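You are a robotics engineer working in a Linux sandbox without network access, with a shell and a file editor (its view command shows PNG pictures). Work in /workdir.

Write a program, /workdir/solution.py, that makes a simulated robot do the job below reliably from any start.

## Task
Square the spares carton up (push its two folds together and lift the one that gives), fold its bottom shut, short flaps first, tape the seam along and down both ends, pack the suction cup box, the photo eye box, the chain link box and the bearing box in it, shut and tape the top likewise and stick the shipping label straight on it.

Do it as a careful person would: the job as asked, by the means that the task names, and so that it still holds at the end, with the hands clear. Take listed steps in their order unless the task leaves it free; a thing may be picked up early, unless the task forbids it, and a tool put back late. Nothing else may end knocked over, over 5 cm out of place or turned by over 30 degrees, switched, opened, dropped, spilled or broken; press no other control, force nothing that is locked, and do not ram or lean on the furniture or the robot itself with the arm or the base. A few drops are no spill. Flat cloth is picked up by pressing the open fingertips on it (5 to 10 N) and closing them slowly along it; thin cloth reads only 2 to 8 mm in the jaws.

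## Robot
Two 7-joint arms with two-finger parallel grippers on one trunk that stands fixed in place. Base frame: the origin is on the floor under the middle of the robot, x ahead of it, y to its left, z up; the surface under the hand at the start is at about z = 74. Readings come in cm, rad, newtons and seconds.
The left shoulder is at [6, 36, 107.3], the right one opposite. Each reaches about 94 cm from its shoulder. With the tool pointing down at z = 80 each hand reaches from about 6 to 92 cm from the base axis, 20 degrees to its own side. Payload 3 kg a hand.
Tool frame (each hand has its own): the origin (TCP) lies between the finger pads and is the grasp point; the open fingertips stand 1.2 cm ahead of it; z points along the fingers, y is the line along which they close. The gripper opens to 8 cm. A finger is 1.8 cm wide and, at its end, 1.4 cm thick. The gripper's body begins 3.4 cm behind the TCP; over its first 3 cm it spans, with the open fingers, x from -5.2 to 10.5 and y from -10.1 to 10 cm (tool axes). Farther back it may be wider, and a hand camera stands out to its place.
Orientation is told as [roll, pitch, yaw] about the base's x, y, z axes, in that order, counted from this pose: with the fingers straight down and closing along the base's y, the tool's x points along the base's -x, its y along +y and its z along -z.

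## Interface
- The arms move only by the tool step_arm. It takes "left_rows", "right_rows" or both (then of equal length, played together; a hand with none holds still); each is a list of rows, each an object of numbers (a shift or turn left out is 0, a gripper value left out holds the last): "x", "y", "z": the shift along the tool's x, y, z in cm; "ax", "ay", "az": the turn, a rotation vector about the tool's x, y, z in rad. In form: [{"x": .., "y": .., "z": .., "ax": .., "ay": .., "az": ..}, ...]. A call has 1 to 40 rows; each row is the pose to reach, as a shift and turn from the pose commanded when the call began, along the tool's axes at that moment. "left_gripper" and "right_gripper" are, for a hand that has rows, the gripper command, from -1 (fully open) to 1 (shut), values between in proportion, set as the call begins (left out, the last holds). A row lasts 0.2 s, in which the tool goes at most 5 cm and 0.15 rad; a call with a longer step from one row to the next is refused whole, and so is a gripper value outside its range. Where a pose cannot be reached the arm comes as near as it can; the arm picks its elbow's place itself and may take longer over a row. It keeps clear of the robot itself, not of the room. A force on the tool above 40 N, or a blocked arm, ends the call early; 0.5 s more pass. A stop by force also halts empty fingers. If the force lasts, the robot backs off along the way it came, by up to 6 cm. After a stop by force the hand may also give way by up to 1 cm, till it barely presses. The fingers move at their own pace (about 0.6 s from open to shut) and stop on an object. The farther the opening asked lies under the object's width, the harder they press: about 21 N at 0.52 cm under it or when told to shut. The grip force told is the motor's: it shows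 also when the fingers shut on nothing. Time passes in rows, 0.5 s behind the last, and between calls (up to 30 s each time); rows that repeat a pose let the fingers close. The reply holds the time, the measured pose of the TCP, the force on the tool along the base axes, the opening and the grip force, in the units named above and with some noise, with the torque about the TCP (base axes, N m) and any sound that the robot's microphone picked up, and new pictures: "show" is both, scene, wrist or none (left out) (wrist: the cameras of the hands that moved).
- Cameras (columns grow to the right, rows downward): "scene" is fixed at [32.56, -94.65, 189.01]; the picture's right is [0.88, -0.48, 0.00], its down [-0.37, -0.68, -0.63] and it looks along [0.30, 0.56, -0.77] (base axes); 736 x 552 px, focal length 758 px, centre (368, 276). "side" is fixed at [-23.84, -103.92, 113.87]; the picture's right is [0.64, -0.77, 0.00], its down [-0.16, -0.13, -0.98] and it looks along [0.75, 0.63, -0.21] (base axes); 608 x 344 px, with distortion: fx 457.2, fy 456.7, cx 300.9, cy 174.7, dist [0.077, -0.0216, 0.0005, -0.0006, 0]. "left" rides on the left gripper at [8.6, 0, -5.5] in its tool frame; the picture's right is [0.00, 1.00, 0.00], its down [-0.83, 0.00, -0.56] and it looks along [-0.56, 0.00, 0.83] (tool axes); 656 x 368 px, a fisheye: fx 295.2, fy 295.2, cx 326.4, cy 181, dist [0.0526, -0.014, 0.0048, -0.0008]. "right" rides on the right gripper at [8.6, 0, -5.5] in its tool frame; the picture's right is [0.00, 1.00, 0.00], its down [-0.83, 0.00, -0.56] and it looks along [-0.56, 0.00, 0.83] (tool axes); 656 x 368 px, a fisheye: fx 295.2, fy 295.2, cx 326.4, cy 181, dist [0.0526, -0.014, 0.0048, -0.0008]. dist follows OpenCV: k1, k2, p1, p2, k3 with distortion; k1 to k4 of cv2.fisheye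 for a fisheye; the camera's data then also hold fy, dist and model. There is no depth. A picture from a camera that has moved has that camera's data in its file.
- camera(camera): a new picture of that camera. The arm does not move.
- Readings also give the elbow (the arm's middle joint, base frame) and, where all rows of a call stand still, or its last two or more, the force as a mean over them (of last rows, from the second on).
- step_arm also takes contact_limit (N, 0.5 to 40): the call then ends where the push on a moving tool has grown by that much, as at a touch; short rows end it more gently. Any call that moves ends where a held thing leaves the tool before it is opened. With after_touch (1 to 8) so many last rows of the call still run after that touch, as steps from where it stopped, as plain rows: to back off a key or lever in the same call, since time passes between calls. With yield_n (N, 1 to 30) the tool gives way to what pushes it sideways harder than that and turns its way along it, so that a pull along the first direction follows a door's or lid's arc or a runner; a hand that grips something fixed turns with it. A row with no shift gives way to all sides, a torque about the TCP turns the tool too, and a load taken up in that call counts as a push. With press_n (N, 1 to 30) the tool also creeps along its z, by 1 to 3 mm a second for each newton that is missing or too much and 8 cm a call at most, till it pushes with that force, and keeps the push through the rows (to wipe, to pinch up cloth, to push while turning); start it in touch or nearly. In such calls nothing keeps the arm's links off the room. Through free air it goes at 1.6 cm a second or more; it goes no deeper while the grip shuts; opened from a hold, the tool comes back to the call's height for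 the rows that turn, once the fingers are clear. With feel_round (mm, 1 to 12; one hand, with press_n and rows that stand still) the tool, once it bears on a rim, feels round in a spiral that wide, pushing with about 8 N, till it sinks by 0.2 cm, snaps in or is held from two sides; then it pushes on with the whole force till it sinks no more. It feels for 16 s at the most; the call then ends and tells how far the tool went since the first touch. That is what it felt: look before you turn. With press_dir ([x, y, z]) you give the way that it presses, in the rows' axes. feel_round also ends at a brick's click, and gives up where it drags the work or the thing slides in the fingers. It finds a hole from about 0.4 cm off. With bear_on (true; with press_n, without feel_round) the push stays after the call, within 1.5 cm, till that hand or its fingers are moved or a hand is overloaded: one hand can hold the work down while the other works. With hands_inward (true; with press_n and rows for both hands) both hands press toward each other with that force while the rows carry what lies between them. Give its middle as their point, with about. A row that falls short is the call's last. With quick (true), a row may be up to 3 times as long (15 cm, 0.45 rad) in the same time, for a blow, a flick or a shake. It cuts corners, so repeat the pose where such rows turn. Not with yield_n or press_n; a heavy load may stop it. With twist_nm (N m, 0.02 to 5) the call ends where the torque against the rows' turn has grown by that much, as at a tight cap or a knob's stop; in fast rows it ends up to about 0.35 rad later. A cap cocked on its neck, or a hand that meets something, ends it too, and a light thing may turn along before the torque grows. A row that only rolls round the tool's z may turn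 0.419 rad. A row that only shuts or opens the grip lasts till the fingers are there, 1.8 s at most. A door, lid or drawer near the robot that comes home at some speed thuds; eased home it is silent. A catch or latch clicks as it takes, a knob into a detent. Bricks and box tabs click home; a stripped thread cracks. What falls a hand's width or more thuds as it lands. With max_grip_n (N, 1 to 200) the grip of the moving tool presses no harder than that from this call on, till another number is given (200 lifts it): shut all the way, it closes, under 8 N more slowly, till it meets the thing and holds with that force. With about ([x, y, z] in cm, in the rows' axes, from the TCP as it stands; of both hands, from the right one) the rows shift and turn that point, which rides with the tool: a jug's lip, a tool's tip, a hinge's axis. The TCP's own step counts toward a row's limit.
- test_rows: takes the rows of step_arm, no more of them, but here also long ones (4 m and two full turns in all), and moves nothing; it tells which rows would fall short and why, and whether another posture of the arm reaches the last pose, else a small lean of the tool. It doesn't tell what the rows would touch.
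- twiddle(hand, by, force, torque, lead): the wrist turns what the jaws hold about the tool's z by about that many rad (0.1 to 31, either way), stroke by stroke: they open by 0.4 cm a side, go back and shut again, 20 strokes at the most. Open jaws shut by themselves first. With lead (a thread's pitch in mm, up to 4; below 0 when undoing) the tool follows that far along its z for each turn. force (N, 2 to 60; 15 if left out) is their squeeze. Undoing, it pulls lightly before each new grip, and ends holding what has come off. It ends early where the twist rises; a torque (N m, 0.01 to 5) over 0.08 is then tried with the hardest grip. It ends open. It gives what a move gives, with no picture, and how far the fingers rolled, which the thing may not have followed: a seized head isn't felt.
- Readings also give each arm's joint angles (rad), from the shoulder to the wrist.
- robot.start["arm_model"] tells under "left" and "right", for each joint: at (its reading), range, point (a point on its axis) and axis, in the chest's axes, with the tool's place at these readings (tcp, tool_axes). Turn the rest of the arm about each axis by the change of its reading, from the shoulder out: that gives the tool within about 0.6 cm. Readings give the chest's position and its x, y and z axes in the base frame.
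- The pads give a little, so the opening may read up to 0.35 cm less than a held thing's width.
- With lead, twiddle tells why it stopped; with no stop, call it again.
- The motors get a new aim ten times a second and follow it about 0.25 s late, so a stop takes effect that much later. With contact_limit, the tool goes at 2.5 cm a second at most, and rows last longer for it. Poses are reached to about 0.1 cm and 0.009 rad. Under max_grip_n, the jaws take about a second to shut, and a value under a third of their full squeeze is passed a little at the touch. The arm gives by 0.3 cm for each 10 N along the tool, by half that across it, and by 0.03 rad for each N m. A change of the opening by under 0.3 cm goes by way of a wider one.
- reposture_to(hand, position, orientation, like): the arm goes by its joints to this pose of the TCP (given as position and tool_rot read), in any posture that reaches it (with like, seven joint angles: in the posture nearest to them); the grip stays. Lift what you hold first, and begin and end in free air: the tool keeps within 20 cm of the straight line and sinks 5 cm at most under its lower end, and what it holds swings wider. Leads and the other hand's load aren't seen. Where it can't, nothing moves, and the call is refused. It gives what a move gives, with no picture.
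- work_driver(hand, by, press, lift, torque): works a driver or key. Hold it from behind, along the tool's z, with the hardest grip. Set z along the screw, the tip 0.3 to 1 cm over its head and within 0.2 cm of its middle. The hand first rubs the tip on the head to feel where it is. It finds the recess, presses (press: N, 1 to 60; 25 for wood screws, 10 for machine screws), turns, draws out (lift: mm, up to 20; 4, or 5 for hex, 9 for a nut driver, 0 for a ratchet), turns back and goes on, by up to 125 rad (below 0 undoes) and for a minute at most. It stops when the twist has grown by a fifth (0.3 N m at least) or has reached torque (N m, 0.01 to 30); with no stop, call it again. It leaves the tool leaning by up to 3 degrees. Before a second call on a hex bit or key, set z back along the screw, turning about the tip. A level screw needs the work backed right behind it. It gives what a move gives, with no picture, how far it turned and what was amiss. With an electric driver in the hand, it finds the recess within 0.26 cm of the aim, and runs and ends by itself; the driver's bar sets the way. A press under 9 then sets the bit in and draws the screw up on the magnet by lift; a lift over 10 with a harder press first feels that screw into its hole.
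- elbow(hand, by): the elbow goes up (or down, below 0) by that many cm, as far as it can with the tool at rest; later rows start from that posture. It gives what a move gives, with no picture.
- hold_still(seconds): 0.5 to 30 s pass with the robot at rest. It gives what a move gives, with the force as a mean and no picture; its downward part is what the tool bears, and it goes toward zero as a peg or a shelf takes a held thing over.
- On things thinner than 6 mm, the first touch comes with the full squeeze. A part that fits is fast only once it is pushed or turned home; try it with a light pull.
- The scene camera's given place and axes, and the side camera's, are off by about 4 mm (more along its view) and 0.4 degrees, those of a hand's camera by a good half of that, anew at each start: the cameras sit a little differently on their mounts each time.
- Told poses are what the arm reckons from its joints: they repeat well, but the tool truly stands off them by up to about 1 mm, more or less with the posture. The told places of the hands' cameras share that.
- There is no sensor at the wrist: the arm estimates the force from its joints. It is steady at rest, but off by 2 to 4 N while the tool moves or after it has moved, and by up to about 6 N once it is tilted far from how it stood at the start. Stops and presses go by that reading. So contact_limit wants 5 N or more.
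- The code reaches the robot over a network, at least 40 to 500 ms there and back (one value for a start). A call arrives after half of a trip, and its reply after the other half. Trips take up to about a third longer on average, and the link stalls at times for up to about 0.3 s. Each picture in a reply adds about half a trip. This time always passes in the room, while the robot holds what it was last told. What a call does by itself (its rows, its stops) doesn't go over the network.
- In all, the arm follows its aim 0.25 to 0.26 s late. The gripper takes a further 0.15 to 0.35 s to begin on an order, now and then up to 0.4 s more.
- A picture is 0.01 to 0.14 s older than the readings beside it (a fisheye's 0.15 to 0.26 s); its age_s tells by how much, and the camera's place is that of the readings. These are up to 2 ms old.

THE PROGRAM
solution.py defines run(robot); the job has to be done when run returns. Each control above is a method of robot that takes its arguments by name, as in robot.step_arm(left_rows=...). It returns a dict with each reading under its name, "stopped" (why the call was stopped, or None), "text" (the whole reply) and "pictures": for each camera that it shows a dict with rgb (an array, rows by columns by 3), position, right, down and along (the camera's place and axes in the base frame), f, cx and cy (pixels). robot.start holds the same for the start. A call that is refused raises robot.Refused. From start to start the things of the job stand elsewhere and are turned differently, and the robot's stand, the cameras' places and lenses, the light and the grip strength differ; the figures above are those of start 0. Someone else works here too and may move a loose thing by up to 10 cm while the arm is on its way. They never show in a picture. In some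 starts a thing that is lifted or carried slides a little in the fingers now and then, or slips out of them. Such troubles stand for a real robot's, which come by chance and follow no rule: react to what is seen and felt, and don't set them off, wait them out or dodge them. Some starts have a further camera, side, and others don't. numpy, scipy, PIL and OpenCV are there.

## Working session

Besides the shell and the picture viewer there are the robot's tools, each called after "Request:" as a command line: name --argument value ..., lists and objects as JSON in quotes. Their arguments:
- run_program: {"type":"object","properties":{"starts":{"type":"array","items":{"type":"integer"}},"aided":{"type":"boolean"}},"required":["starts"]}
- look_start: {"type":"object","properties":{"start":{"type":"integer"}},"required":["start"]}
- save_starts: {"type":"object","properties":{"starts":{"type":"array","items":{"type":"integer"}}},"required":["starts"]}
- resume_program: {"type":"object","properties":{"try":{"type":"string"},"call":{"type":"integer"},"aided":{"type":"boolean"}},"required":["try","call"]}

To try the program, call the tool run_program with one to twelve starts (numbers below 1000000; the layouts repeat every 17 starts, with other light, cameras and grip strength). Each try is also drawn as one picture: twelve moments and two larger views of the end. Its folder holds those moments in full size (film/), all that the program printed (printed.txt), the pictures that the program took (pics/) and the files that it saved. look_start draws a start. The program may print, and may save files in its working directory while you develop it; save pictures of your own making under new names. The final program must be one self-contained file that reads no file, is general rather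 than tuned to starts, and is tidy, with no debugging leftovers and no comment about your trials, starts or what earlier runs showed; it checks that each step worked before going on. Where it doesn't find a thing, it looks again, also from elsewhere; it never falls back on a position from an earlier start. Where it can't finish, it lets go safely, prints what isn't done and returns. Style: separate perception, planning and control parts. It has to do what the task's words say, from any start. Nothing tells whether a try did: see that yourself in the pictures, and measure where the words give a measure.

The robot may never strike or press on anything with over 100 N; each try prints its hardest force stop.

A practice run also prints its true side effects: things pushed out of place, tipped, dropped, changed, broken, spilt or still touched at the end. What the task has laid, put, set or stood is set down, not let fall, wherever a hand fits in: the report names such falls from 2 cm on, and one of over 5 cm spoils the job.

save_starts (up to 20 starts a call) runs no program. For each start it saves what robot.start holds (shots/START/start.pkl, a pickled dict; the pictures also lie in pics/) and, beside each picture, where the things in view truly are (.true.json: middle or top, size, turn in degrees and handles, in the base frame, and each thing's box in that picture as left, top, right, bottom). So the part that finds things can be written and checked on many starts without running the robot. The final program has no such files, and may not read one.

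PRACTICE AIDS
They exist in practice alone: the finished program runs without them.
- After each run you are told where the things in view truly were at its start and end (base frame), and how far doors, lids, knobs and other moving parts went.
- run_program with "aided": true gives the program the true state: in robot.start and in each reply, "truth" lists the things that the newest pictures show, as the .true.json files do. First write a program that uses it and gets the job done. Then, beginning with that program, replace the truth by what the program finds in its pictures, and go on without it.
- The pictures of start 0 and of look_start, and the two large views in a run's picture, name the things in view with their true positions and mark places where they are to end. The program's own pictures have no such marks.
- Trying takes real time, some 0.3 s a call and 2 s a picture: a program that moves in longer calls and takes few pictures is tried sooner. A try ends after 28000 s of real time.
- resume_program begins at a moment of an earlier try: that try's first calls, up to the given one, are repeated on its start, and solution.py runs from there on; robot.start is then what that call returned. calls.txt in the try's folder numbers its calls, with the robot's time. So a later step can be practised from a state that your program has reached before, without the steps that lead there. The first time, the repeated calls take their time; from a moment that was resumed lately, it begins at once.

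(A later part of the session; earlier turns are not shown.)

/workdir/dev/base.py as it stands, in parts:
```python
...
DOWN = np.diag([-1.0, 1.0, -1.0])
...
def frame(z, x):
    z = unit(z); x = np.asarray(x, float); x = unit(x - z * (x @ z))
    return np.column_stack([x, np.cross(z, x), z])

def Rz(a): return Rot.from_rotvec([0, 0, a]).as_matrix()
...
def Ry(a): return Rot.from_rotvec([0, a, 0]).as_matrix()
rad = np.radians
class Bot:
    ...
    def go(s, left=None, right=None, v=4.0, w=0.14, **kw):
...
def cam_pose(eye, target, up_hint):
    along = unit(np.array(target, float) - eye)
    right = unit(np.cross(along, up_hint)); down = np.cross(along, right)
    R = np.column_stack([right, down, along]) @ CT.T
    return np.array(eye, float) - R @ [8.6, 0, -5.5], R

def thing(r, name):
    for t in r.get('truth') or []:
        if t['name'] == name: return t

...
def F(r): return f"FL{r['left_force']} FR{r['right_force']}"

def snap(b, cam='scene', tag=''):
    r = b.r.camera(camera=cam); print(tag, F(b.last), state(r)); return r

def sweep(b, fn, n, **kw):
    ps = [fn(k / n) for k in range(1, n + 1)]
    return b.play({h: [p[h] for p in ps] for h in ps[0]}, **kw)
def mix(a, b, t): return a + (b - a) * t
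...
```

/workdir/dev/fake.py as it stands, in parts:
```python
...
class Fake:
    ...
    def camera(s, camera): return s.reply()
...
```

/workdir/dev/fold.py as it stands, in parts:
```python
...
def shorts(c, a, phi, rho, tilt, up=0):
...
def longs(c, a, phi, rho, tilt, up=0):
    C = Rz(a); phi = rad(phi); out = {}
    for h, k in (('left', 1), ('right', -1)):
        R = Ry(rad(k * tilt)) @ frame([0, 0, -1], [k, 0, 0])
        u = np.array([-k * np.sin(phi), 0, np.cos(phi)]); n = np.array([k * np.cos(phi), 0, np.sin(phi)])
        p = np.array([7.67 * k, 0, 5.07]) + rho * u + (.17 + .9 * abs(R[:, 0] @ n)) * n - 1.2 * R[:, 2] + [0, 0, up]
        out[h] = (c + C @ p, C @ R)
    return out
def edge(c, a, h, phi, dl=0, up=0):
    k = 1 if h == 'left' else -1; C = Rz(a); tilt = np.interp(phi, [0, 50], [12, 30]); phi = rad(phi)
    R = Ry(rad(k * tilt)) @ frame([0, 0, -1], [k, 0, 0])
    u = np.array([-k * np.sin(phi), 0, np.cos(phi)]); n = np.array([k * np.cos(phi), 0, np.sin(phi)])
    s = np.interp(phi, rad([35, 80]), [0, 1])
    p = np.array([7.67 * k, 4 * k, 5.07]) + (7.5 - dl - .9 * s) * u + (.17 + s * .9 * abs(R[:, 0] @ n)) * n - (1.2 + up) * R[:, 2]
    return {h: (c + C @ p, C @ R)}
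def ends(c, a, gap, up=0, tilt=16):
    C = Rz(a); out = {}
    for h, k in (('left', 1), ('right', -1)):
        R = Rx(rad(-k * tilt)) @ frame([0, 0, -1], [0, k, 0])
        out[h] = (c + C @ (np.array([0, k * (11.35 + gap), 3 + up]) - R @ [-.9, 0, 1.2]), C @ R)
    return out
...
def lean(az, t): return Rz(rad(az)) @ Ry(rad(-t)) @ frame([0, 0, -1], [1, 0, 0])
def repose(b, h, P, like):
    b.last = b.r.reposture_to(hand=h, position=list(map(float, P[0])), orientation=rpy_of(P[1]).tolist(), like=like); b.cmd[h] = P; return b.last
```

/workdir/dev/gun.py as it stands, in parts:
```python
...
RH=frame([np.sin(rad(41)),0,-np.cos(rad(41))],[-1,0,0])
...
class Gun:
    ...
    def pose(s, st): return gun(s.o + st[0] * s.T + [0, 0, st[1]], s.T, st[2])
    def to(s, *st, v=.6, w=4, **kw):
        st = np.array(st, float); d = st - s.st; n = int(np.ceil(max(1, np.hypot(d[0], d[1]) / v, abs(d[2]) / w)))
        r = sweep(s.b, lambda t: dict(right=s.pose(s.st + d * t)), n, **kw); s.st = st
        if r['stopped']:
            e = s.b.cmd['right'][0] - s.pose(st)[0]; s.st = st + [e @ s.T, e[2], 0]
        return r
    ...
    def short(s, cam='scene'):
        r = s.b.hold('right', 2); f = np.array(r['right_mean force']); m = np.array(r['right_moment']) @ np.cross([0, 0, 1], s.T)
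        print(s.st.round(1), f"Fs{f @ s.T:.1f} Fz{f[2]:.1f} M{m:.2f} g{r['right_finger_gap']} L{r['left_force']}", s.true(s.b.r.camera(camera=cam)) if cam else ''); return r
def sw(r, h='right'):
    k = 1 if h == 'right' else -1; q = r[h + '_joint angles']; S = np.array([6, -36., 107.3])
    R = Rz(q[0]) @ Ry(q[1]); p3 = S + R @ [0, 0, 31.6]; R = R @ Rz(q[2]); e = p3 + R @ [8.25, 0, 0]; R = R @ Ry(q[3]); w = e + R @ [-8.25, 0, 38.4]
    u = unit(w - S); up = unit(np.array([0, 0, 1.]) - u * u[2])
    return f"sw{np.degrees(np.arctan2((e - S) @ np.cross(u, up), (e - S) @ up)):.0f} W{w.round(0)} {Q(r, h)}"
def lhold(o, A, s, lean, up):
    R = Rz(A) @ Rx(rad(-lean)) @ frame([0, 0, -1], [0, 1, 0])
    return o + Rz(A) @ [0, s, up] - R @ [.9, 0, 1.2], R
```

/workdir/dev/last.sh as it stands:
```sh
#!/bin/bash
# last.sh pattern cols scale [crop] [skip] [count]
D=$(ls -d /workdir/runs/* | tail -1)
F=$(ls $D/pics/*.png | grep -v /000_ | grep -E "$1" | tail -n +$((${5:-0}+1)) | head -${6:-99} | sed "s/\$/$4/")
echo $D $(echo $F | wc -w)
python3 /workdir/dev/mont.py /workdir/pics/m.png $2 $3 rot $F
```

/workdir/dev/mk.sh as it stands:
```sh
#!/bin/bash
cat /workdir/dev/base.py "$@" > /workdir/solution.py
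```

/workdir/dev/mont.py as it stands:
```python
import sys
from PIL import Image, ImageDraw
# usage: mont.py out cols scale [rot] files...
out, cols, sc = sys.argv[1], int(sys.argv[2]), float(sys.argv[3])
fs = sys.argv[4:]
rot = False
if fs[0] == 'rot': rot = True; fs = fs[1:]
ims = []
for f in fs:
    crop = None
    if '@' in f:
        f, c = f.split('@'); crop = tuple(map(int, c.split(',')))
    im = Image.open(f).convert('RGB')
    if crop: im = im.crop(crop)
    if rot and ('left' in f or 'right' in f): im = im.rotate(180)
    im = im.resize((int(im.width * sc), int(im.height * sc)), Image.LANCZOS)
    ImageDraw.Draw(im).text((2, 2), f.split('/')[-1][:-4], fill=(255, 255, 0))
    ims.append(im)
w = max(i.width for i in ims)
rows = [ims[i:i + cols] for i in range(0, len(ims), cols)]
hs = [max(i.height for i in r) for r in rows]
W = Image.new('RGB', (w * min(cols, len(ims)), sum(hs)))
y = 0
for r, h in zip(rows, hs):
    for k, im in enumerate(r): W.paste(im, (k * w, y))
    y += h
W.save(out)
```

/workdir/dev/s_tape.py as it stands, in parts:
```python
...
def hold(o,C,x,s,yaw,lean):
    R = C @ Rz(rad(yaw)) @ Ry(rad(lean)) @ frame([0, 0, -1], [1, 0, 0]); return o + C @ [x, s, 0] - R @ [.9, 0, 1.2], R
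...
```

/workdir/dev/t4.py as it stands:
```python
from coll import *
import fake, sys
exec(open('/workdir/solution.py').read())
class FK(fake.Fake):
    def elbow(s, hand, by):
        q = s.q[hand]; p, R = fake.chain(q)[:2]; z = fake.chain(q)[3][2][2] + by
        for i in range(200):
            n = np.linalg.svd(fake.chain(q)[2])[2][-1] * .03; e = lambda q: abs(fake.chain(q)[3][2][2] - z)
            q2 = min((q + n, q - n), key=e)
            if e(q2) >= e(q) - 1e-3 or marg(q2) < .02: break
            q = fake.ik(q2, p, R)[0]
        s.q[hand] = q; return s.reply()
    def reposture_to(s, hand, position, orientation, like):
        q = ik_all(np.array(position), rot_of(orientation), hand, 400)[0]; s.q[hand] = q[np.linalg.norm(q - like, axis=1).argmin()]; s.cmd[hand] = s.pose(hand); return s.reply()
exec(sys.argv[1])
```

Request:
resume_program --try "041_start11" --call 235 --aided true

```text
start 11: the program ran to its end; ended at 519 s after 20 calls; force stops 1, the hardest at 40 N; side effects: spares carton front top is still touched; picture: runs/042_start11/film.png
truly, at the start (base frame, cm): spares carton middle [65.8, -13.3, 74.2], turned -81.0 degrees; suction cup box middle [63.2, 10.0, 75.8], turned 8.0 degrees; spares carton inside top [61.4, -14.0, 81.8], turned -81.0 degrees; photo eye box middle [76.2, 8.7, 75.5], turned 68.0 degrees; chain link box middle [61.4, 20.9, 75.3], turned 42.0 degrees; bearing box middle [90.1, -10.8, 75.7], turned 54.0 degrees; shipping label middle [88.7, 12.9, 81.5], turned -115.0 degrees; spares carton back bottom flap middle [59.4, -29.5, 75.1], turned to 0.0 degrees (shut 90.0, open 0.0); spares carton right bottom flap middle [60.3, -32.9, 74.4], turned to -0.0 degrees (shut 90.0, open 0.0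); spares carton back wall middle [68.1, -28.1, 75.1], turned to 178.0 degrees (shut 90.0, open 0.0); spares carton right wall middle [68.7, -31.5, 74.4], turned to 2.0 degrees (shut 90.0, open 0.0); spares carton front bottom flap middle [57.0, -14.6, 74.2], turned to 0.0 degrees (shut 90.0, open 0.0); spares carton back top flap middle [76.9, -26.7, 75.1], turned to 0.0 degrees (shut 90.0, open 0.0); spares carton right top flap middle [77.1, -30.2, 74.4], turned to -0.0 degrees (shut 90.0, open 0.0); spares carton left bottom flap middle [56.9, -11.1, 74.8], turned to 0.0 degrees (shut 90.0, open 0.0); spares carton left wall middle [65.2, -9.8, 74.8], turned to 2.0 degrees (shut 90.0, open 0.0)
truly, at the end (base frame, cm): spares carton middle [68.6, 0.7, 79.2], turned -34.0 degrees; suction cup box middle [63.1, 12.6, 75.8], turned 5.0 degrees; spares carton inside top [64.3, -5.7, 74.8], turned -34.0 degrees; photo eye box middle [61.4, -6.5, 76.5], turned 56.0 degrees; chain link box middle [56.7, -3.9, 76.0], turned 56.0 degrees; bearing box middle [90.1, -10.8, 75.7], turned 54.0 degrees; shipping label middle [88.7, 12.9, 81.5], turned -115.0 degrees; spares carton left top flap middle [55.1, 0.6, 87.7], turned to 0.1 degrees (shut 90.0, open 0.0); spares carton front top flap middle [68.6, 0.7, 88.1], turned to 0.4 degrees (shut 90.0, open 0.0); spares carton left wall middle [55.1, 0.6, 79.2], turned to 89.9 degrees (shut 90.0, open 0.0); spares carton left bottom flap middle [58.2, -1.5, 74.5], turned to 89.7 degrees (shut 90.0, open 0.0); spares carton front bottom flap middle [66.5, -2.5, 74.2], turned to 90.0 degrees (shut 90.0, open 0.0); spares carton back bottom flap middle [62.1, -8.9, 74.2], turned to 90.0 degrees (shut 90.0, open 0.0); spares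 carton back wall middle [60.0, -12.0, 79.2], turned to 90.1 degrees (shut 90.0, open 0.0); spares carton right top flap middle [73.6, -12.0, 87.7], turned to -1.5 degrees (shut 90.0, open 0.0); spares carton back top flap middle [57.9, -15.1, 85.2], turned to -75.7 degrees (shut 90.0, open 0.0)
truly, parts that move: spares carton back bottom flap turns from 90 (shut) to 0 (open) degrees: 0 at the start, 0 to 90 on the way, 90 at the end; spares carton right bottom flap turns from 90 (shut) to 0 (open) degrees: -0 at the start, -0 to 89.8 on the way, 89.7 at the end; spares carton back wall turns from 90 (shut) to 0 (open) degrees: 178 at the start, 90.1 to 178 on the way, 90.1 at the end; spares carton right wall turns from 90 (shut) to 0 (open) degrees: 2 at the start, 2 to 89.9 on the way, 89.9 at the end; spares carton front bottom flap turns from 90 (shut) to 0 (open) degrees: 0 at the start, 0 to 90.1 on the way, 90 at the end; spares carton back top flap turns from 90 (shut) to 0 (open) degrees: 0 at the start, -76 to 0 on the way, -75.7 at the end; spares carton right top flap turns from 90 (shut) to 0 (open) degrees: -0 at the start, -1.9 to -0 on the way, -1.5 at the end; spares carton left bottom flap turns from 90 (shut) to 0 (open) degrees: 0 at the start, 0 to 89.8 on the way, 89.7 at the end
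down [-4.7, 4.6, 15.4] ('carton', [-0.0, -0.1], -34.0) [('phot', [-2.2, 2.3, 78.0], 57.0, 18), ('chai', [-2.9, 7.0, 76.0], 57.0, 1)]
free [0.5, 0.7, -4.2] ('carton', [-0.0, -0.1], -34.0) [('phot', [-2.2, 2.1, 76.9], 57.0, 43), ('chai', [-2.9, 7.0, 76.0], 57.0, 0)]
beside [3.0, -0.1, 3.1] ('carton', [-0.0, -0.1], -34.0) [('phot', [-2.3, 2.1, 77.0], 57.0, 45), ('chai', [-2.9, 7.0, 76.0], 57.0, 0)]
pushed [-0.3, -0.1, -0.9] ('carton', [0.0, 0.8], -34.0) [('phot', [-2.4, 3.0, 77.0], 56.0, 66), ('chai', [-2.9, 7.2, 76.0], 56.0, 0)]
out [0.2, 0.4, -1.9] ('carton', [0.0, 0.8], -34.0) [('phot', [-2.4, 2.0, 76.5], 56.0, 90), ('chai', [-2.9, 7.2, 76.0], 56.0, 0)]
518.6 STOPPED stopped in row 5 (left hand): the force on the tool passed its limit at 40 N (the readings are from after the 
C[68.6, 0.7, 79.2] y-34 t90 fb=90 ft=0 kb=90 kt=-76 kw=90 lb=90 lt=0 lw=90 rt=-2
```

```bash
cd /workdir/dev
tail -6 ../runs/042_start11/calls.txt | tr '\n' ';'; cat > e.py <<'E'
def run(robot):
    b = Bot(robot); A = rad(56); C = Rz(A); c = np.array([64.3, -5.65, 79.25])
    b.go(left=(np.array([58, 5, 108.]), lean(140, 5))); b.go(right=(np.array([66, -30, 106.]), lean(230, 0)))
    r = b.go(**shorts(c, A, -15, 5.5, 4, 8), left_gripper=-1, right_gripper=-1)
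    b.go(**shorts(c, A, -15, 5.5, 4), v=1.5)
    r = sweep(b, lambda t: shorts(c, A, mix(-15, 128, t), mix(5.5, 3.3, t), mix(4, 0, t * t)), 24); r = b.hold('both', 5); print(F(r))
    r = b.go(**shorts(c, A, 128, 3.3, 5, 14), v=2); snap(b)
    RR = C @ frame([0, 0, -1], [-1, 0, 0]); mid = lambda up: (c + C @ [-4.7, 0, 4.82 + 1.2 + up], RR)
    b.go(left=(b.cmd['left'][0] + [0, 14, 0], b.cmd['left'][1]), left_gripper=.5)
    b.go(**edge(c, A, 'left', -1, 0, 3), right=mid(10))
    b.go(**edge(c, A, 'left', -1, 0, .5), right=mid(-.3), v=1)
    b.go(**edge(c, A, 'left', -1, .4), v=.2); r = sweep(b, lambda t: edge(c, A, 'left', mix(-1, 92, t), .4), 24); snap(b)
    b.go(right=mid(10), v=1.5)
    L = lambda phi, rho=5.8, up=0: dict(right=longs(c, A, phi, rho, np.interp(phi, [-80, 0], [50, 25]), up)['right'])
    b.go(**L(-97, 10.5, 10)); b.go(**L(-97, 10.5), v=2); b.go(**L(-97), v=1)
    for p0, p1 in ((-97, -40), (-40, 20), (20, 90)):
        r = sweep(b, lambda t: L(mix(p0, p1, t)), 10); snap(b)
    b.go(**edge(c, A, 'left', 20, 0, 3), **L(20, 7, 3), v=1.5); snap(b)
    b.go(left=(c + C @ [8, 16, 22], C @ lean(45, 0)), right=(c + C @ [-8, -16, 22], C @ lean(225, 0)), left_gripper=-1, right_gripper=-1)
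    b.go(**ends(c, A, 1.5, 8)); b.go(**ends(c, A, 1.5, 0), v=2); r = b.go(**ends(c, A, -.25, 0), v=.4); print(F(r))
    c1 = np.array([66, -16, 79.25]); A1 = rad(30)
    r = sweep(b, lambda t: ends(mix(c, c1, t) + [0, 0, min(.6, 6 * t, 6 - 6 * t)], mix(A, A1, t), -.25), 14); print(F(r))
    b.go(**ends(c1, A1, 2, 0), v=.5); r = b.go(**ends(c1, A1, 3, 16), v=2)
    b.go(right=(np.array([70, -50, 100.]), Ry(rad(-25)) @ DOWN))
    t = thing(snap(b), 'spares carton')
    c, A = c1, A1
    if t: A = rad(t['yaw'] + 90); c = t['centre'] - Rz(A) @ [7.67, 0, 0]
    o = np.r_[c[:2], 84.5]; T = Rz(A)[:, 1]; print(o, A)
    b.go(left=lhold(o, A, 5, 25, 8)); r = b.go(left=lhold(o, A, 5, 25, -.8), v=.6); print(F(r))
    G = Rz(rad(4)); cg = np.array([86.6, -56.1, 76.9])
    b.go(right=(cg + G @ pg + [0, 0, 8], G @ RG), right_gripper=-.3)
    b.go(right=(cg + G @ pg, G @ RG), v=1.5); b.hold('right', 4, right_gripper=1)
    r = b.go(right=(cg + G @ pg + [0, 0, 22], G @ RG), v=2); print(sw(r))
    g = Gun(b, T, [-18, 4, -45]); g.o = o; r = b.go(right=g.pose(g.st), v=2, w=.1); print(sw(r))
    g.to(-13, -4.5, -58); g.short(None); g.to(-11.5, -3.8, -58, v=.2); g.short(None)
    r = g.to(-11.5, 1.1, -58, v=.3); print(sw(r))
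    g.to(-12.8, -.7, -58, v=.3)
    g.to(-12.6, 1.6, -30); g.to(-10.2, 1.9, 7)
    g.to(-10.2, 1, 7, v=.2); g.short(None)
    g.to(-4, 1, 7, v=.4); g.short(None)
    b.go(left=lhold(o, A, 5, 25, 8), v=1.5); b.go(left=(np.array([48, 45, 120.]), b.cmd['left'][1]))
    r = robot.elbow(hand='right', by=-20); print(sw(r)); b.last = r
    g.to(10.8, 1, 7, v=.6); g.short(None)
    g.to(10.8, 1.7, 9); g.to(12.8, 1.6, 70); r = g.to(13, -.6, 85); print(sw(r)); g.short(None)
    b.go(left=(np.array([62, 18, 122.]), b.cmd['left'][1])); b.go(left=lhold(o, A, 0, 15, 16)); r = b.go(left=lhold(o, A, 0, 15, -.7), v=1.5); print(sw(r, 'left'))
    g.to(12.2, -.6, 85, v=.2); g.short(None)
    g.to(12.2, -5.5, 85, v=.3); g.short(); robot.camera(camera='side')
    g.to(12.8, -5.5, 85, v=.3)
    b.go(left=lhold(o, A, 0, 15, 16)); b.go(left=(np.array([62, 18, 122.]), b.cmd['left'][1])); b.go(left=(np.array([48, 45, 120.]), b.cmd['left'][1])); b.heard = ''
    g.to(17, -5, 60); g.to(17, 15, 20); g.short(); robot.camera(camera='side')
    r = g.to(-12, 19, -10, v=2); print(sw(r))
    r = repose(b, 'right', (cg + G @ pg + [0, 0, 32], G @ RH), [-.2, .4, -.1, 1.7, .5, .5, -.8])
    b.go(right=(cg + G @ pg + [0, 0, 2], G @ RH), v=2); r = b.go(right=(cg + G @ pg, G @ RG), v=.4)
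    b.hold('right', 3, right_gripper=-1); r = b.go(right=(cg + G @ pg + [-5, 0, 25], G @ RG), v=3); snap(b)
E
cat > dry.sh <<'E'
python3 t4.py "snap=lambda b,tag=0:{}; F=lambda r:''; print=lambda *a,**k:0; run(FK($1))" 2>&1 | head -${2:-30}
E
bash mk.sh fold.py gun.py e.py; bash dry.sh "[.4,.8,0.3,1.3,0,1,1.5],[-.3,.3,0,1.8,0,1,-1.5]"
```

```text
250 515.0 s step_arm;251 515.1 s camera;252 517.2 s step_arm;253 518.6 s step_arm;254 518.7 s camera;255 518.8 s camera;  [run:265] d10 l m0.89(q2) w60.0 dq0.02
  [run:266] d10 r m1.07(q4) w53.6 dq0.03
  [run:270] d9 r m0.77(q6) w49.0 dq0.02
  [run:271] d10 l m0.91(q2) w60.4 dq0.03 r m0.78(q6) w48.5 dq0.04
  [run:287] d45 r m0.14(q7) w65.5 dq0.16
  [run:288] d42 r m0.07(q7) w65.8 dq0.03
  [short:244] d42 r m0.06(q7) w65.8 dq0.01
  [run:288] d40 r m0.06(q7) w65.6 dq0.01
  [short:244] d40 r m0.08(q7) w64.5 dq0.00
  [run:289] d40 r m0.09(q7) w64.5 dq0.00
  [run:290] d41 r m0.11(q7) w65.1 dq0.01
  [run:291] d38 r m0.13(q7) w64.0 dq0.07
  [run:294] d18 l m0.66(q4) w56.4 dq0.48
```

Request:
resume_program --try "042_start11" --call 250 --aided true

```text
start 11: the program ran to its end; ended at 708 s after 88 calls; force stops 0; side effects: spares carton on the floor; spares eye on the floor; spares links on the floor; picture: runs/043_start11/film.png
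truly, at the start (base frame, cm): spares carton middle [65.8, -13.3, 74.2], turned -81.0 degrees; suction cup box middle [63.2, 10.0, 75.8], turned 8.0 degrees; spares carton inside top [61.4, -14.0, 81.8], turned -81.0 degrees; photo eye box middle [76.2, 8.7, 75.5], turned 68.0 degrees; chain link box middle [61.4, 20.9, 75.3], turned 42.0 degrees; bearing box middle [90.1, -10.8, 75.7], turned 54.0 degrees; shipping label middle [88.7, 12.9, 81.5], turned -115.0 degrees; spares carton back bottom flap middle [59.4, -29.5, 75.1], turned to 0.0 degrees (shut 90.0, open 0.0); spares carton right bottom flap middle [60.3, -32.9, 74.4], turned to -0.0 degrees (shut 90.0, open 0.0); spares carton back wall middle [68.1, -28.1, 75.1], turned to 178.0 degrees (shut 90.0, open 0.0); spares carton right wall middle [68.7, -31.5, 74.4], turned to 2.0 degrees (shut 90.0, open 0.0); spares carton front bottom flap middle [57.0, -14.6, 74.2], turned to 0.0 degrees (shut 90.0, open 0.0); spares carton back top flap middle [76.9, -26.7, 75.1], turned to 0.0 degrees (shut 90.0, open 0.0); spares carton right top flap middle [77.1, -30.2, 74.4], turned to -0.0 degrees (shut 90.0, open 0.0); spares carton left bottom flap middle [56.9, -11.1, 74.8], turned to 0.0 degrees (shut 90.0, open 0.0); spares carton left wall middle [65.2, -9.8, 74.8], turned to 2.0 degrees (shut 90.0, open 0.0)
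truly, at the end (base frame, cm): spares carton middle [36.3, -3.4, 11.4], turned -96.0 degrees; suction cup box middle [63.1, 12.6, 75.8], turned 5.0 degrees; spares carton inside top [39.9, -11.6, 11.2], turned -96.0 degrees; photo eye box middle [37.9, -11.4, 2.5], turned 82.0 degrees; bearing box middle [90.1, -10.8, 75.7], turned 54.0 degrees; shipping label middle [88.7, 12.9, 81.5], turned -115.0 degrees; red tape gun middle [87.7, -56.0, 76.9], turned 4.0 degrees
truly, parts that move: spares carton back bottom flap turns from 90 (shut) to 0 (open) degrees: 0 at the start, 0 to 0 on the way, 0 at the end; spares carton right bottom flap turns from 90 (shut) to 0 (open) degrees: -0 at the start, -0 to 89.7 on the way, 89.7 at the end; spares carton back wall turns from 90 (shut) to 0 (open) degrees: 178 at the start, 90.1 to 178 on the way, 90.2 at the end; spares carton right wall turns from 90 (shut) to 0 (open) degrees: 2 at the start, 2 to 89.9 on the way, 89.8 at the end; spares carton front bottom flap turns from 90 (shut) to 0 (open) degrees: 0 at the start, 0 to 90.1 on the way, 90 at the end; spares carton back top flap turns from 90 (shut) to 0 (open) degrees: 0 at the start, -75.9 to 90.3 on the way, 31.5 at the end; spares carton right top flap turns from 90 (shut) to 0 (open) degrees: -0 at the start, -4.8 to 120.6 on the way, 89.9 at the end; spares carton left bottom flap turns from 90 (shut) to 0 (open) degrees: 0 at the start, 0 to 89.7 on the way, 89.7 at the end
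FL[5.4, -3.2, 3.2] FR[-3.6, 3.6, 1.9]
 FL[0.1, -0.5, -0.5] FR[1.5, -1.6, -1.6] C[68.5, 0.8, 79.2] y-34 t90 fb=90 ft=-1 kt=-76 kw=90 lb=90 lt=66 lw=90 rt=65 rw=90
 FL[0.2, -0.9, 3.4] FR[0.7, -0.1, 0.4] C[68.5, 0.8, 79.2] y-34 t90 ft=90 kt=-76 kw=90 lb=90 lt=91 lw=90 rt=91 rw=90
 FL[0.6, -0.2, 3.4] FR[-0.5, -2.2, -4.0] C[68.5, 0.8, 79.2] y-34 t90 fb=90 ft=90 kt=-39 kw=90 lb=90 lt=90 lw=90 rt=90 rw=90
 FL[2.2, 0.0, 2.8] FR[-0.7, -2.7, -0.8] C[68.6, 0.9, 79.2] y-34 t90 ft=90 kt=18 kw=90 lt=90 lw=90 rt=90 rw=90
 FL[2.3, -0.3, 3.5] FR[-3.5, -3.1, 3.2] C[68.6, 0.9, 79.2] y-34 t90 ft=90 kt=87 kw=90 lt=90 lw=90 rt=90 rw=90
 FL[1.0, 1.0, -1.8] FR[0.8, -1.3, -2.6] C[68.6, 0.9, 79.2] y-34 t90 ft=51 kt=20 kw=90 lt=87 lw=90 rt=87 rw=90
FL[-6.2, 6.0, 0.7] FR[5.2, -4.4, -1.7]
FL[-3.3, 7.0, 0.0] FR[2.4, -5.3, -3.5]
 FL[-0.3, 1.6, -0.3] FR[-0.5, -0.3, -2.7] C[73.2, -11.8, 79.2] y-60 t90 ft=49 kt=20 kw=90 lb=90 lt=87 lw=90 rt=87 rw=90
[ 66.55758515 -15.635       84.5       ] 0.5235987755982988
FL[2.7, 0.9, 11.8] FR[-0.3, -1.3, -4.4]
sw-13 W[ 63. -52. 113.] [0.05, 0.6, -0.41, 1.66, 1.01, 0.48, -1.1]
sw65 W[ 68. -59. 110.] [-1.03, 1.26, 1.26, 1.31, -0.07, 0.87, -3.65]
[-13.   -4.5 -58. ] Fs0.4 Fz-6.1 M0.14 g2.21 L[2.1, 2.1, 11.5] 
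[-11.5  -3.8 -58. ] Fs-6.5 Fz-7.3 M0.56 g2.21 L[1.5, 2.6, 10.1] 
sw75 W[ 66. -57. 101.] [-1.08, 1.47, 1.32, 1.4, -0.13, 0.84, -3.57]
[-10.2   1.    7. ] Fs-0.2 Fz-4.9 M0.15 g2.21 L[0.4, 2.6, 9.5] 
[-4.  1.  7.] Fs-5.6 Fz-10.9 M1.03 g2.78 L[-0.3, 7.0, 10.8] 
sw76 W[ 53. -34. 116.] [-1.18, 1.27, 1.66, 2.14, -1.87, 0.79, -2.48]
[10.8  1.   7. ] Fs-0.5 Fz-3.8 M0.22 g2.21 L[1.4, -0.9, -0.3] 
sw42 W[28. 12. 97.] [0.36, 1.0, 0.9, 1.92, -2.29, 1.91, -2.26]
[13.  -0.6 85. ] Fs-0.7 Fz-0.4 M1.06 g2.24 L[0.7, 0.0, 0.4] 
sw44 W[ 60.   4. 103.] [0.17, 1.17, 0.84, 1.2, -0.86, 0.86, -0.01]
[12.2 -0.6 85. ] Fs1.4 Fz-1.0 M0.93 g2.24 L[0.2, 0.3, -1.6] 
[12.2 -5.5 85. ] Fs6.5 Fz4.8 M1.25 g3.02 L[1.2, -0.8, -1.6] true[11.3  2.3] p104
  > thud, thud, thud, thud [17. 15. 20.] Fs0.9 Fz-6.8 M-0.23 g2.21 L[0.2, -0.1, -1.5] true[16.6 14.1] p20
sw99 W[ 59. -45. 131.] [-1.11, 1.45, 1.99, 1.7, -1.37, 1.09, -2.92]
 FL[-0.1, 1.3, -0.7] FR[0.0, 1.2, -2.4] C[36.3, -3.4, 11.4] y-96 t91
```

```bash
cd /workdir; ls runs/043_start11/film; bash dev/last.sh "scene|side" 3 0.6 "" 5 3
```

```text
00_491s.png
01_518s.png
02_548s.png
03_558s.png
04_561s.png
05_564s.png
06_584s.png
07_618s.png
08_652s.png
09_670s.png
10_708s.png
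11_708s.png
/workdir/runs/043_start11 3
```

View /workdir/runs/043_start11/film.png

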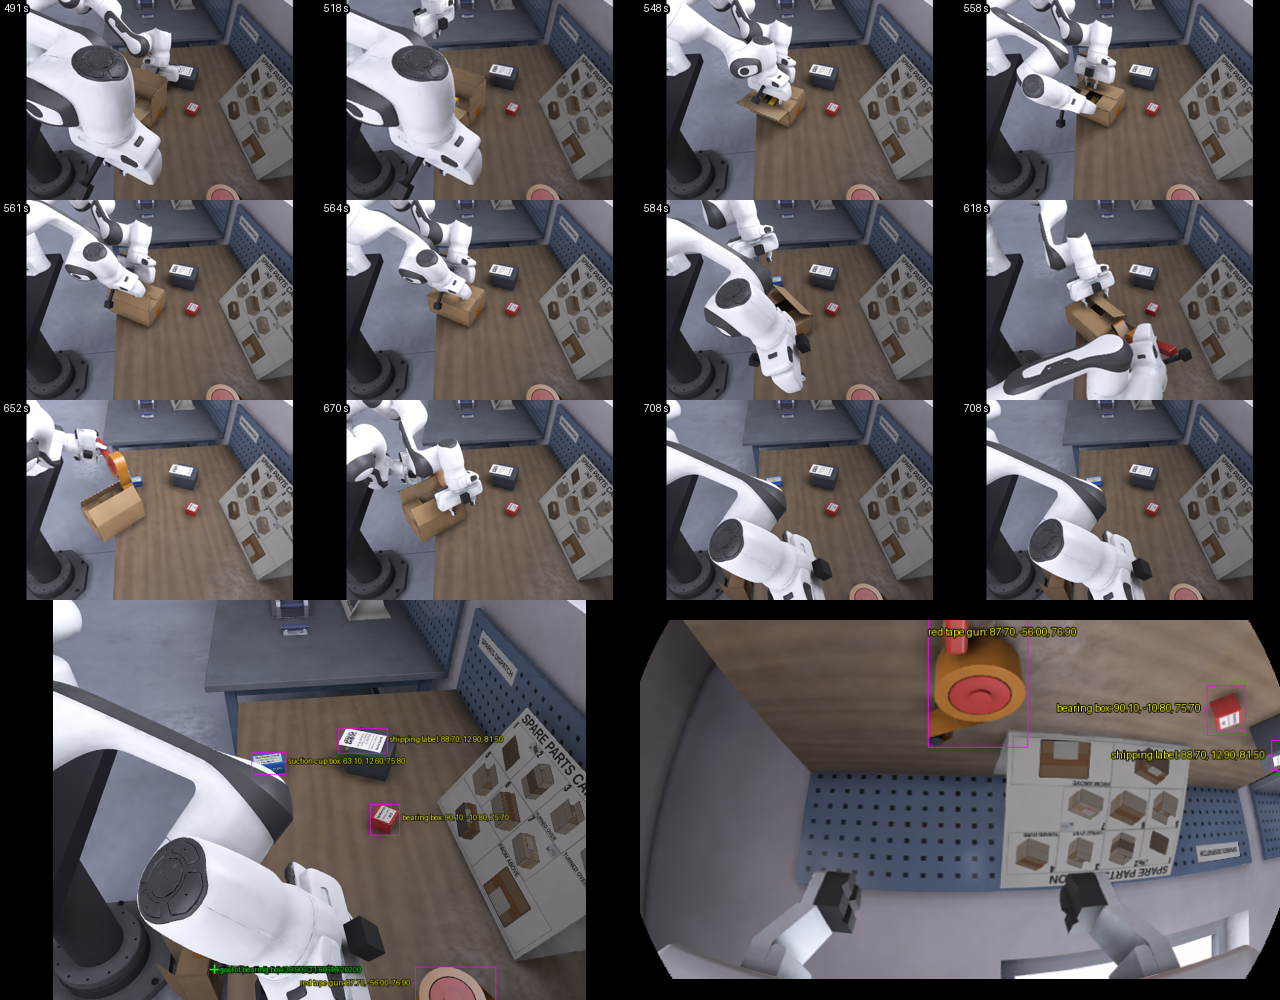

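```bash
cd /workdir/dev
awk '$2>556 && $2<570' ../runs/043_start11/calls.txt | tr '\n' ';'; cp e.py e043.py; python3 - <<'E'
s=open('e.py').read()
i=s.index("    b.go(left=(np.array([58, 5"); j=s.index("    b.go(**edge(c, A, 'left', 20, 0, 3)")
s=s[:i]+"""    L = lambda phi, rho=5.8, up=0: dict(right=longs(c, A, phi, rho, np.interp(phi, [-80, 0], [50, 25]), up)['right'])
    b.cmd.update(L(90)); b.cmd.update(edge(c, A, 'left', 92, .4)); b.go(**L(95)); b.hold('both', 30)
"""+s[j:]
s=s.replace("b.go(left=lhold(o, A, 5, 25, 8)); r =","N = Rz(A)[:, 0]; b.go(left=lhold(o - 2.5 * N, A, 5, 25, 10)); b.go(left=lhold(o - 2.5 * N, A, 5, 25, 5.7), v=1.5); b.go(left=lhold(o, A, 5, 25, 4.7), v=.6); r =")
s=s.replace("    G = Rz(rad(4));","    snap(b); G = Rz(rad(4));")
open('e.py','w').write(s)
E
bash mk.sh fold.py gun.py e.py
```

```text
269 558.2 s step_arm;270 558.3 s camera;271 560.9 s step_arm;272 561.0 s camera;273 563.6 s step_arm;274 563.7 s camera;275 566.0 s step_arm;276 566.1 s camera;277 568.1 s step_arm;278 569.9 s step_arm;
```

Request:
resume_program --try "043_start11" --call 273 --aided true

```text
start 11: the program ran to its end; ended at 720 s after 69 calls; force stops 0; side effects: none; picture: runs/044_start11/film.png
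truly, at the start (base frame, cm): spares carton middle [65.8, -13.3, 74.2], turned -81.0 degrees; suction cup box middle [63.2, 10.0, 75.8], turned 8.0 degrees; spares carton inside top [61.4, -14.0, 81.8], turned -81.0 degrees; photo eye box middle [76.2, 8.7, 75.5], turned 68.0 degrees; chain link box middle [61.4, 20.9, 75.3], turned 42.0 degrees; bearing box middle [90.1, -10.8, 75.7], turned 54.0 degrees; shipping label middle [88.7, 12.9, 81.5], turned -115.0 degrees; spares carton back bottom flap middle [59.4, -29.5, 75.1], turned to 0.0 degrees (shut 90.0, open 0.0); spares carton right bottom flap middle [60.3, -32.9, 74.4], turned to -0.0 degrees (shut 90.0, open 0.0); spares carton back wall middle [68.1, -28.1, 75.1], turned to 178.0 degrees (shut 90.0, open 0.0); spares carton right wall middle [68.7, -31.5, 74.4], turned to 2.0 degrees (shut 90.0, open 0.0); spares carton front bottom flap middle [57.0, -14.6, 74.2], turned to 0.0 degrees (shut 90.0, open 0.0); spares carton back top flap middle [76.9, -26.7, 75.1], turned to 0.0 degrees (shut 90.0, open 0.0); spares carton right top flap middle [77.1, -30.2, 74.4], turned to -0.0 degrees (shut 90.0, open 0.0); spares carton left bottom flap middle [56.9, -11.1, 74.8], turned to 0.0 degrees (shut 90.0, open 0.0); spares carton left wall middle [65.2, -9.8, 74.8], turned to 2.0 degrees (shut 90.0, open 0.0)
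truly, at the end (base frame, cm): spares carton middle [73.2, -11.8, 79.2], turned -60.0 degrees; suction cup box middle [63.1, 12.6, 75.8], turned 5.0 degrees; photo eye box middle [63.7, -15.1, 76.5], turned 30.0 degrees; chain link box middle [60.6, -10.9, 76.0], turned 30.0 degrees; bearing box middle [90.1, -10.8, 75.7], turned 54.0 degrees; shipping label middle [88.7, 12.9, 81.5], turned -115.0 degrees; red tape gun middle [86.9, -56.2, 76.9], turned 4.0 degrees; spares carton right wall middle [72.1, -25.4, 79.2], turned to 89.8 degrees (shut 90.0, open 0.0); spares carton right top flap middle [70.2, -22.1, 83.9], turned to 90.0 degrees (shut 90.0, open 0.0)
truly, parts that move: spares carton back bottom flap turns from 90 (shut) to 0 (open) degrees: 0 at the start, 0 to 90 on the way, 90 at the end; spares carton right bottom flap turns from 90 (shut) to 0 (open) degrees: -0 at the start, -0 to 89.7 on the way, 89.7 at the end; spares carton back wall turns from 90 (shut) to 0 (open) degrees: 178 at the start, 90.1 to 178 on the way, 90.2 at the end; spares carton right wall turns from 90 (shut) to 0 (open) degrees: 2 at the start, 2 to 89.9 on the way, 89.8 at the end; spares carton front bottom flap turns from 90 (shut) to 0 (open) degrees: 0 at the start, 0 to 90 on the way, 90 at the end; spares carton back top flap turns from 90 (shut) to 0 (open) degrees: 0 at the start, -75.8 to 90.3 on the way, 90.3 at the end; spares carton right top flap turns from 90 (shut) to 0 (open) degrees: -0 at the start, -1.4 to 120.6 on the way, 90 at the end; spares carton left bottom flap turns from 90 (shut) to 0 (open) degrees: 0 at the start, 0 to 89.7 on the way, 89.7 at the end
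 FL[0.9, 0.5, -2.0] FR[-0.2, -0.6, -2.9] C[68.6, 0.9, 79.2] y-34 t90 fb=90 ft=51 kb=90 kt=34 kw=90 lb=90 lt=87 lw=90 rb=90 rt=87 rw=90
FL[-7.2, 4.9, -1.3] FR[6.9, -4.2, -1.4]
FL[-2.6, 8.1, -0.6] FR[2.1, -5.8, -2.1]
 FL[0.9, -0.5, -1.0] FR[-0.5, 2.1, -2.6] C[73.2, -11.8, 79.2] y-60 t90 fb=90 ft=50 kb=90 kt=34 kw=90 lb=90 lt=87 lw=90 rt=87
[ 66.55758515 -15.635       84.5       ] 0.5235987755982988
FL[0.3, -0.6, 13.4] FR[-0.5, -0.4, -1.8]
 FL[0.3, -0.6, 13.4] FR[-0.5, -0.4, -1.8] C[73.2, -11.8, 79.2] y-60 t90 fb=90 ft=89 kb=90 kt=90 kw=90 lb=90 lt=90 lw=90 rb=90 rt=90
sw-14 W[ 63. -52. 113.] [0.08, 0.61, -0.44, 1.66, 1.02, 0.48, -1.1]
sw82 W[ 68. -60. 108.] [-1.07, 1.47, 1.47, 1.3, -0.43, 0.91, -3.48]
[-13.   -4.5 -58. ] Fs-0.5 Fz-6.2 M0.23 g2.21 L[0.7, -0.1, 13.2] 
  > rip [-11.5  -3.8 -58. ] Fs-6.7 Fz-7.3 M0.47 g2.26 L[0.1, 0.1, 13.3] 
  > rip, rip sw83 W[ 66. -57. 100.] [-1.1, 1.56, 1.4, 1.4, -0.3, 0.85, -3.49]
  > rip [-10.2   1.    7. ] Fs-0.6 Fz1.4 M-0.19 g2.18 L[-0.2, 3.4, 13.1] 
  > rip, rip [-4.  1.  7.] Fs-1.9 Fz1.4 M-0.10 g2.18 L[-1.0, 3.9, 13.5] 
sw77 W[ 53. -34. 116.] [-1.18, 1.3, 1.67, 2.14, -1.87, 0.81, -2.51]
  > rip, rip, rip, rip [10.8  1.   7. ] Fs-0.6 Fz4.0 M0.26 g2.21 L[0.4, 1.8, -1.4] 
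sw44 W[28. 12. 97.] [0.34, 1.02, 0.92, 1.93, -2.3, 1.92, -2.26]
[13.  -0.6 85. ] Fs0.2 Fz-5.9 M-0.28 g2.21 L[0.2, 1.0, -1.7] 
sw45 W[ 60.   4. 104.] [0.16, 1.18, 0.87, 1.19, -0.88, 0.88, -0.0]
  > rip [12.2 -0.6 85. ] Fs8.0 Fz-6.5 M-0.52 g2.21 L[0.4, -0.1, 11.6] 
  > rip, rip, snap, rip [12.2 -5.5 85. ] Fs7.5 Fz-5.2 M-0.48 g2.21 L[0.6, -1.9, 11.2] true[12.5 -5.8] p84
  > snap [17. 15. 20.] Fs1.7 Fz-8.0 M0.09 g2.21 L[1.8, 0.6, -1.5] true[17.1 14.8] p19
sw98 W[ 59. -45. 131.] [-1.11, 1.44, 1.98, 1.7, -1.37, 1.09, -2.93]
 FL[0.5, 0.8, -0.9] FR[-0.6, 0.7, -3.2] C[73.2, -11.8, 79.2] y-60 t90 rt=90 rw=90
```

```bash
cd /workdir; cut -c1-110 runs/035_start11/printed.txt; tail -1 runs/044_start11/calls.txt; cd dev; cp e.py e044.py; cat > e.py <<'E'
def run(robot):
    b = Bot(robot); A = rad(30); C = Rz(A); o = np.array([66.56, -15.64, 84.5])
    b.go(left=cam_pose(o + C @ [0, 22, 9], o + C @ [0, 11, -1], [0, 0, 1])); b.hold('left', 2, show='wrist')
    b.go(left=cam_pose(o + C @ [0, 4, 20], o + C @ [0, 0, -1], C @ [0, -1, 0])); b.hold('left', 2, show='wrist')
    L = np.array([88.7, 12.9, 81.5]); D = Rz(rad(-25)); d = D[:, 0]; tau = 33
    def G(D, tau, k=1): return D @ frame([np.cos(rad(tau)), 0, -np.sin(rad(tau))], [0, k, 0])
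    b.go(left=cam_pose(L + D @ [-22, 0, 6], L + D @ [-5, 0, -1], [0, 0, 1])); b.hold('left', 2, show='wrist')
    R = G(D, tau); p = L - d * 5.0 + [0, 0, .3]
    b.go(left=(p - 8 * d + [0, 0, 4], R), left_gripper=.5); b.go(left=(p - 3 * d, R), v=1.5); b.go(left=(p, R), v=.5); r = b.hold('left', 2, show='both'); print(F(r), thing(r, 'shipping label'))
    r = b.hold('left', 4, left_gripper=1, show='wrist'); print(F(r), r['left_finger_gap'], thing(r, 'shipping label'))
    for k, z in ((3, .5), (6, 1), (10, 2), (13, 6)):
        b.go(left=(p - k * d + [0, 0, z], R), v=.5); r = b.hold('left', 2, show='both'); print(F(r), r['left_finger_gap'], thing(r, 'shipping label'))
    robot.camera(camera='side')
E
bash mk.sh fold.py gun.py e.py; bash dry.sh "[-.2,.2,0,2,0,1,0.],[-.3,.3,0,1.8,0,1,-1.5]"
```

```text
[-13.   -4.5 -55. ] Fs1.7 Fz-5.7 M0.24 g2.21 L[-0.9, 0.9, 12.0] 
  > rip [-11.5  -3.8 -55. ] Fs-5.7 Fz-5.9 M0.82 g2.26 L[-0.4, 1.9, 10.8] true[-12.5  -5. ] p-52
[-11.5  -2.  -55. ] Fs-0.7 Fz-7.1 M0.76 g2.31 L[0.3, 2.1, 11.8] true[-12.5  -3.5] p-51
  > rip, rip [-11.5   0.7 -55. ] Fs-3.1 Fz-7.4 M0.60 g2.31 L[0.7, 3.4, 12.5] true[-12.6  -1. ] p-50
sw86 W[ 65. -58. 108.] [-1.15, 1.52, 1.53, 1.46, -0.43, 0.88, -3.35]
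[-12.8  -0.7 -55. ] Fs0.6 Fz-6.1 M0.10 g2.31 L[1.3, 2.6, 11.7] 
[-10.7   1.6   9. ] Fs1.5 Fz-6.0 M-0.15 g2.21 L[-0.6, 2.2, 12.0] true[-10.7   1.3] p9
  > rip [-10.7   0.9   9. ] Fs-1.1 Fz-2.5 M0.73 g2.21 L[0.9, 1.9, 10.5] 
  > rip [-4.   0.9  9. ] Fs-1.7 Fz4.4 M0.43 g2.52 L[0.7, 1.0, 11.5] true[-7.6  1.1] p18
sw82 W[ 52. -33. 123.] [-1.17, 1.33, 1.84, 2.13, -1.79, 0.98, -2.58]
  > rip, rip, rip, rip [10.8  0.9  9. ] Fs-0.6 Fz7.5 M0.13 g2.21 L[-0.3, 0.7, -0.1] 
sw40 W[ 28.  11. 104.] [0.26, 0.86, 1.01, 2.01, -2.21, 1.88, -2.31]
[13.  -0.6 85. ] Fs0.8 Fz-7.2 M-0.30 g2.21 L[0.7, 0.7, -1.4] true[12.8 -0.9] p85
sw7 W[ 57.   6. 111.] [0.59, 0.83, 0.16, 1.27, -0.04, 0.8, -0.32]
  > rip [12.2 -0.6 85. ] Fs8.2 Fz-7.5 M-0.29 g2.21 L[2.5, -1.6, 8.3] true[12.4 -1. ] p84
  > rip, rip [12.2 -5.5 85. ] Fs7.0 Fz-6.4 M-0.50 g2.21 L[2.6, -2.2, 8.6] true[12.4 -6.1] p84
[12.9 -5.5 60. ] Fs2.1 Fz-6.0 M-0.20 g2.21 L[1.5, -1.3, -0.6] 
[12.9 -5.5 52. ] Fs1.4 Fz-6.0 M-0.16 g2.21 L[1.2, 1.9, -0.2] 
[12.9 -5.5 48. ] Fs0.9 Fz-6.4 M-0.02 g2.21 L[0.5, 0.7, -1.2] 
[13.  -5.5 44. ] Fs1.5 Fz-7.0 M-0.24 g2.21 L[0.9, 1.7, -0.6] 
[13.2 -5.5 40. ] Fs3.0 Fz-7.5 M0.03 g2.21 L[0.5, 1.2, -1.4] 
[13.4 -5.5 36. ] Fs1.2 Fz-7.3 M-0.13 g2.21 L[0.0, 1.5, -1.1] 
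[13.6 -5.5 32. ] Fs1.3 Fz-5.1 M-0.04 g2.21 L[0.7, 1.5, -0.9] 
[13.8 -5.5 28. ] Fs2.1 Fz-5.8 M-0.01 g2.21 L[-1.0, 0.9, -2.2] 
[14.2 -5.5 20. ] Fs0.7 Fz-6.0 M-0.12 g2.21 L[0.8, 1.2, -1.3] 
[17. -5. 50.] Fs1.0 Fz-6.9 M-0.23 g2.21 L[1.6, 1.0, -0.9] 
  > snap [17. 15. 20.] Fs1.6 Fz-6.4 M0.01 g2.21 L[0.1, 0.3, 0.2] true[17.1 14.6] p19
342 719.8 s camera
  [run:257] d48 l m0.02(q6) w66.1 dq0.51
  [run:257] d48 l m0.05(q6) w66.5 dq0.15
  [run:260] d52 l m0.15(q5) w62.5 dq0.31
  [run:262] d71 l m0.01(q5) w60.3 dq0.73 FAIL6.1
  [run:262] d72 l m0.19(q5) w65.6 dq0.07
  [run:262] d72 l m0.23(q5) w68.6 dq0.04
  [run:265] d72 l m0.21(q5) w68.2 dq0.04
  [run:265] d72 l m0.21(q5) w65.6 dq0.00
  [run:265] d72 l m0.17(q5) w65.2 dq0.03
  [run:265] d72 l m0.18(q5) w62.6 dq0.00
  [run:265] d72 l m0.15(q5) w62.2 dq0.02
  [run:265] d72 l m0.15(q5) w58.6 dq0.00
  [run:265] d72 l m0.15(q5) w58.3 dq0.01
  [run:265] d72 l m0.16(q5) w55.5 dq0.00
```

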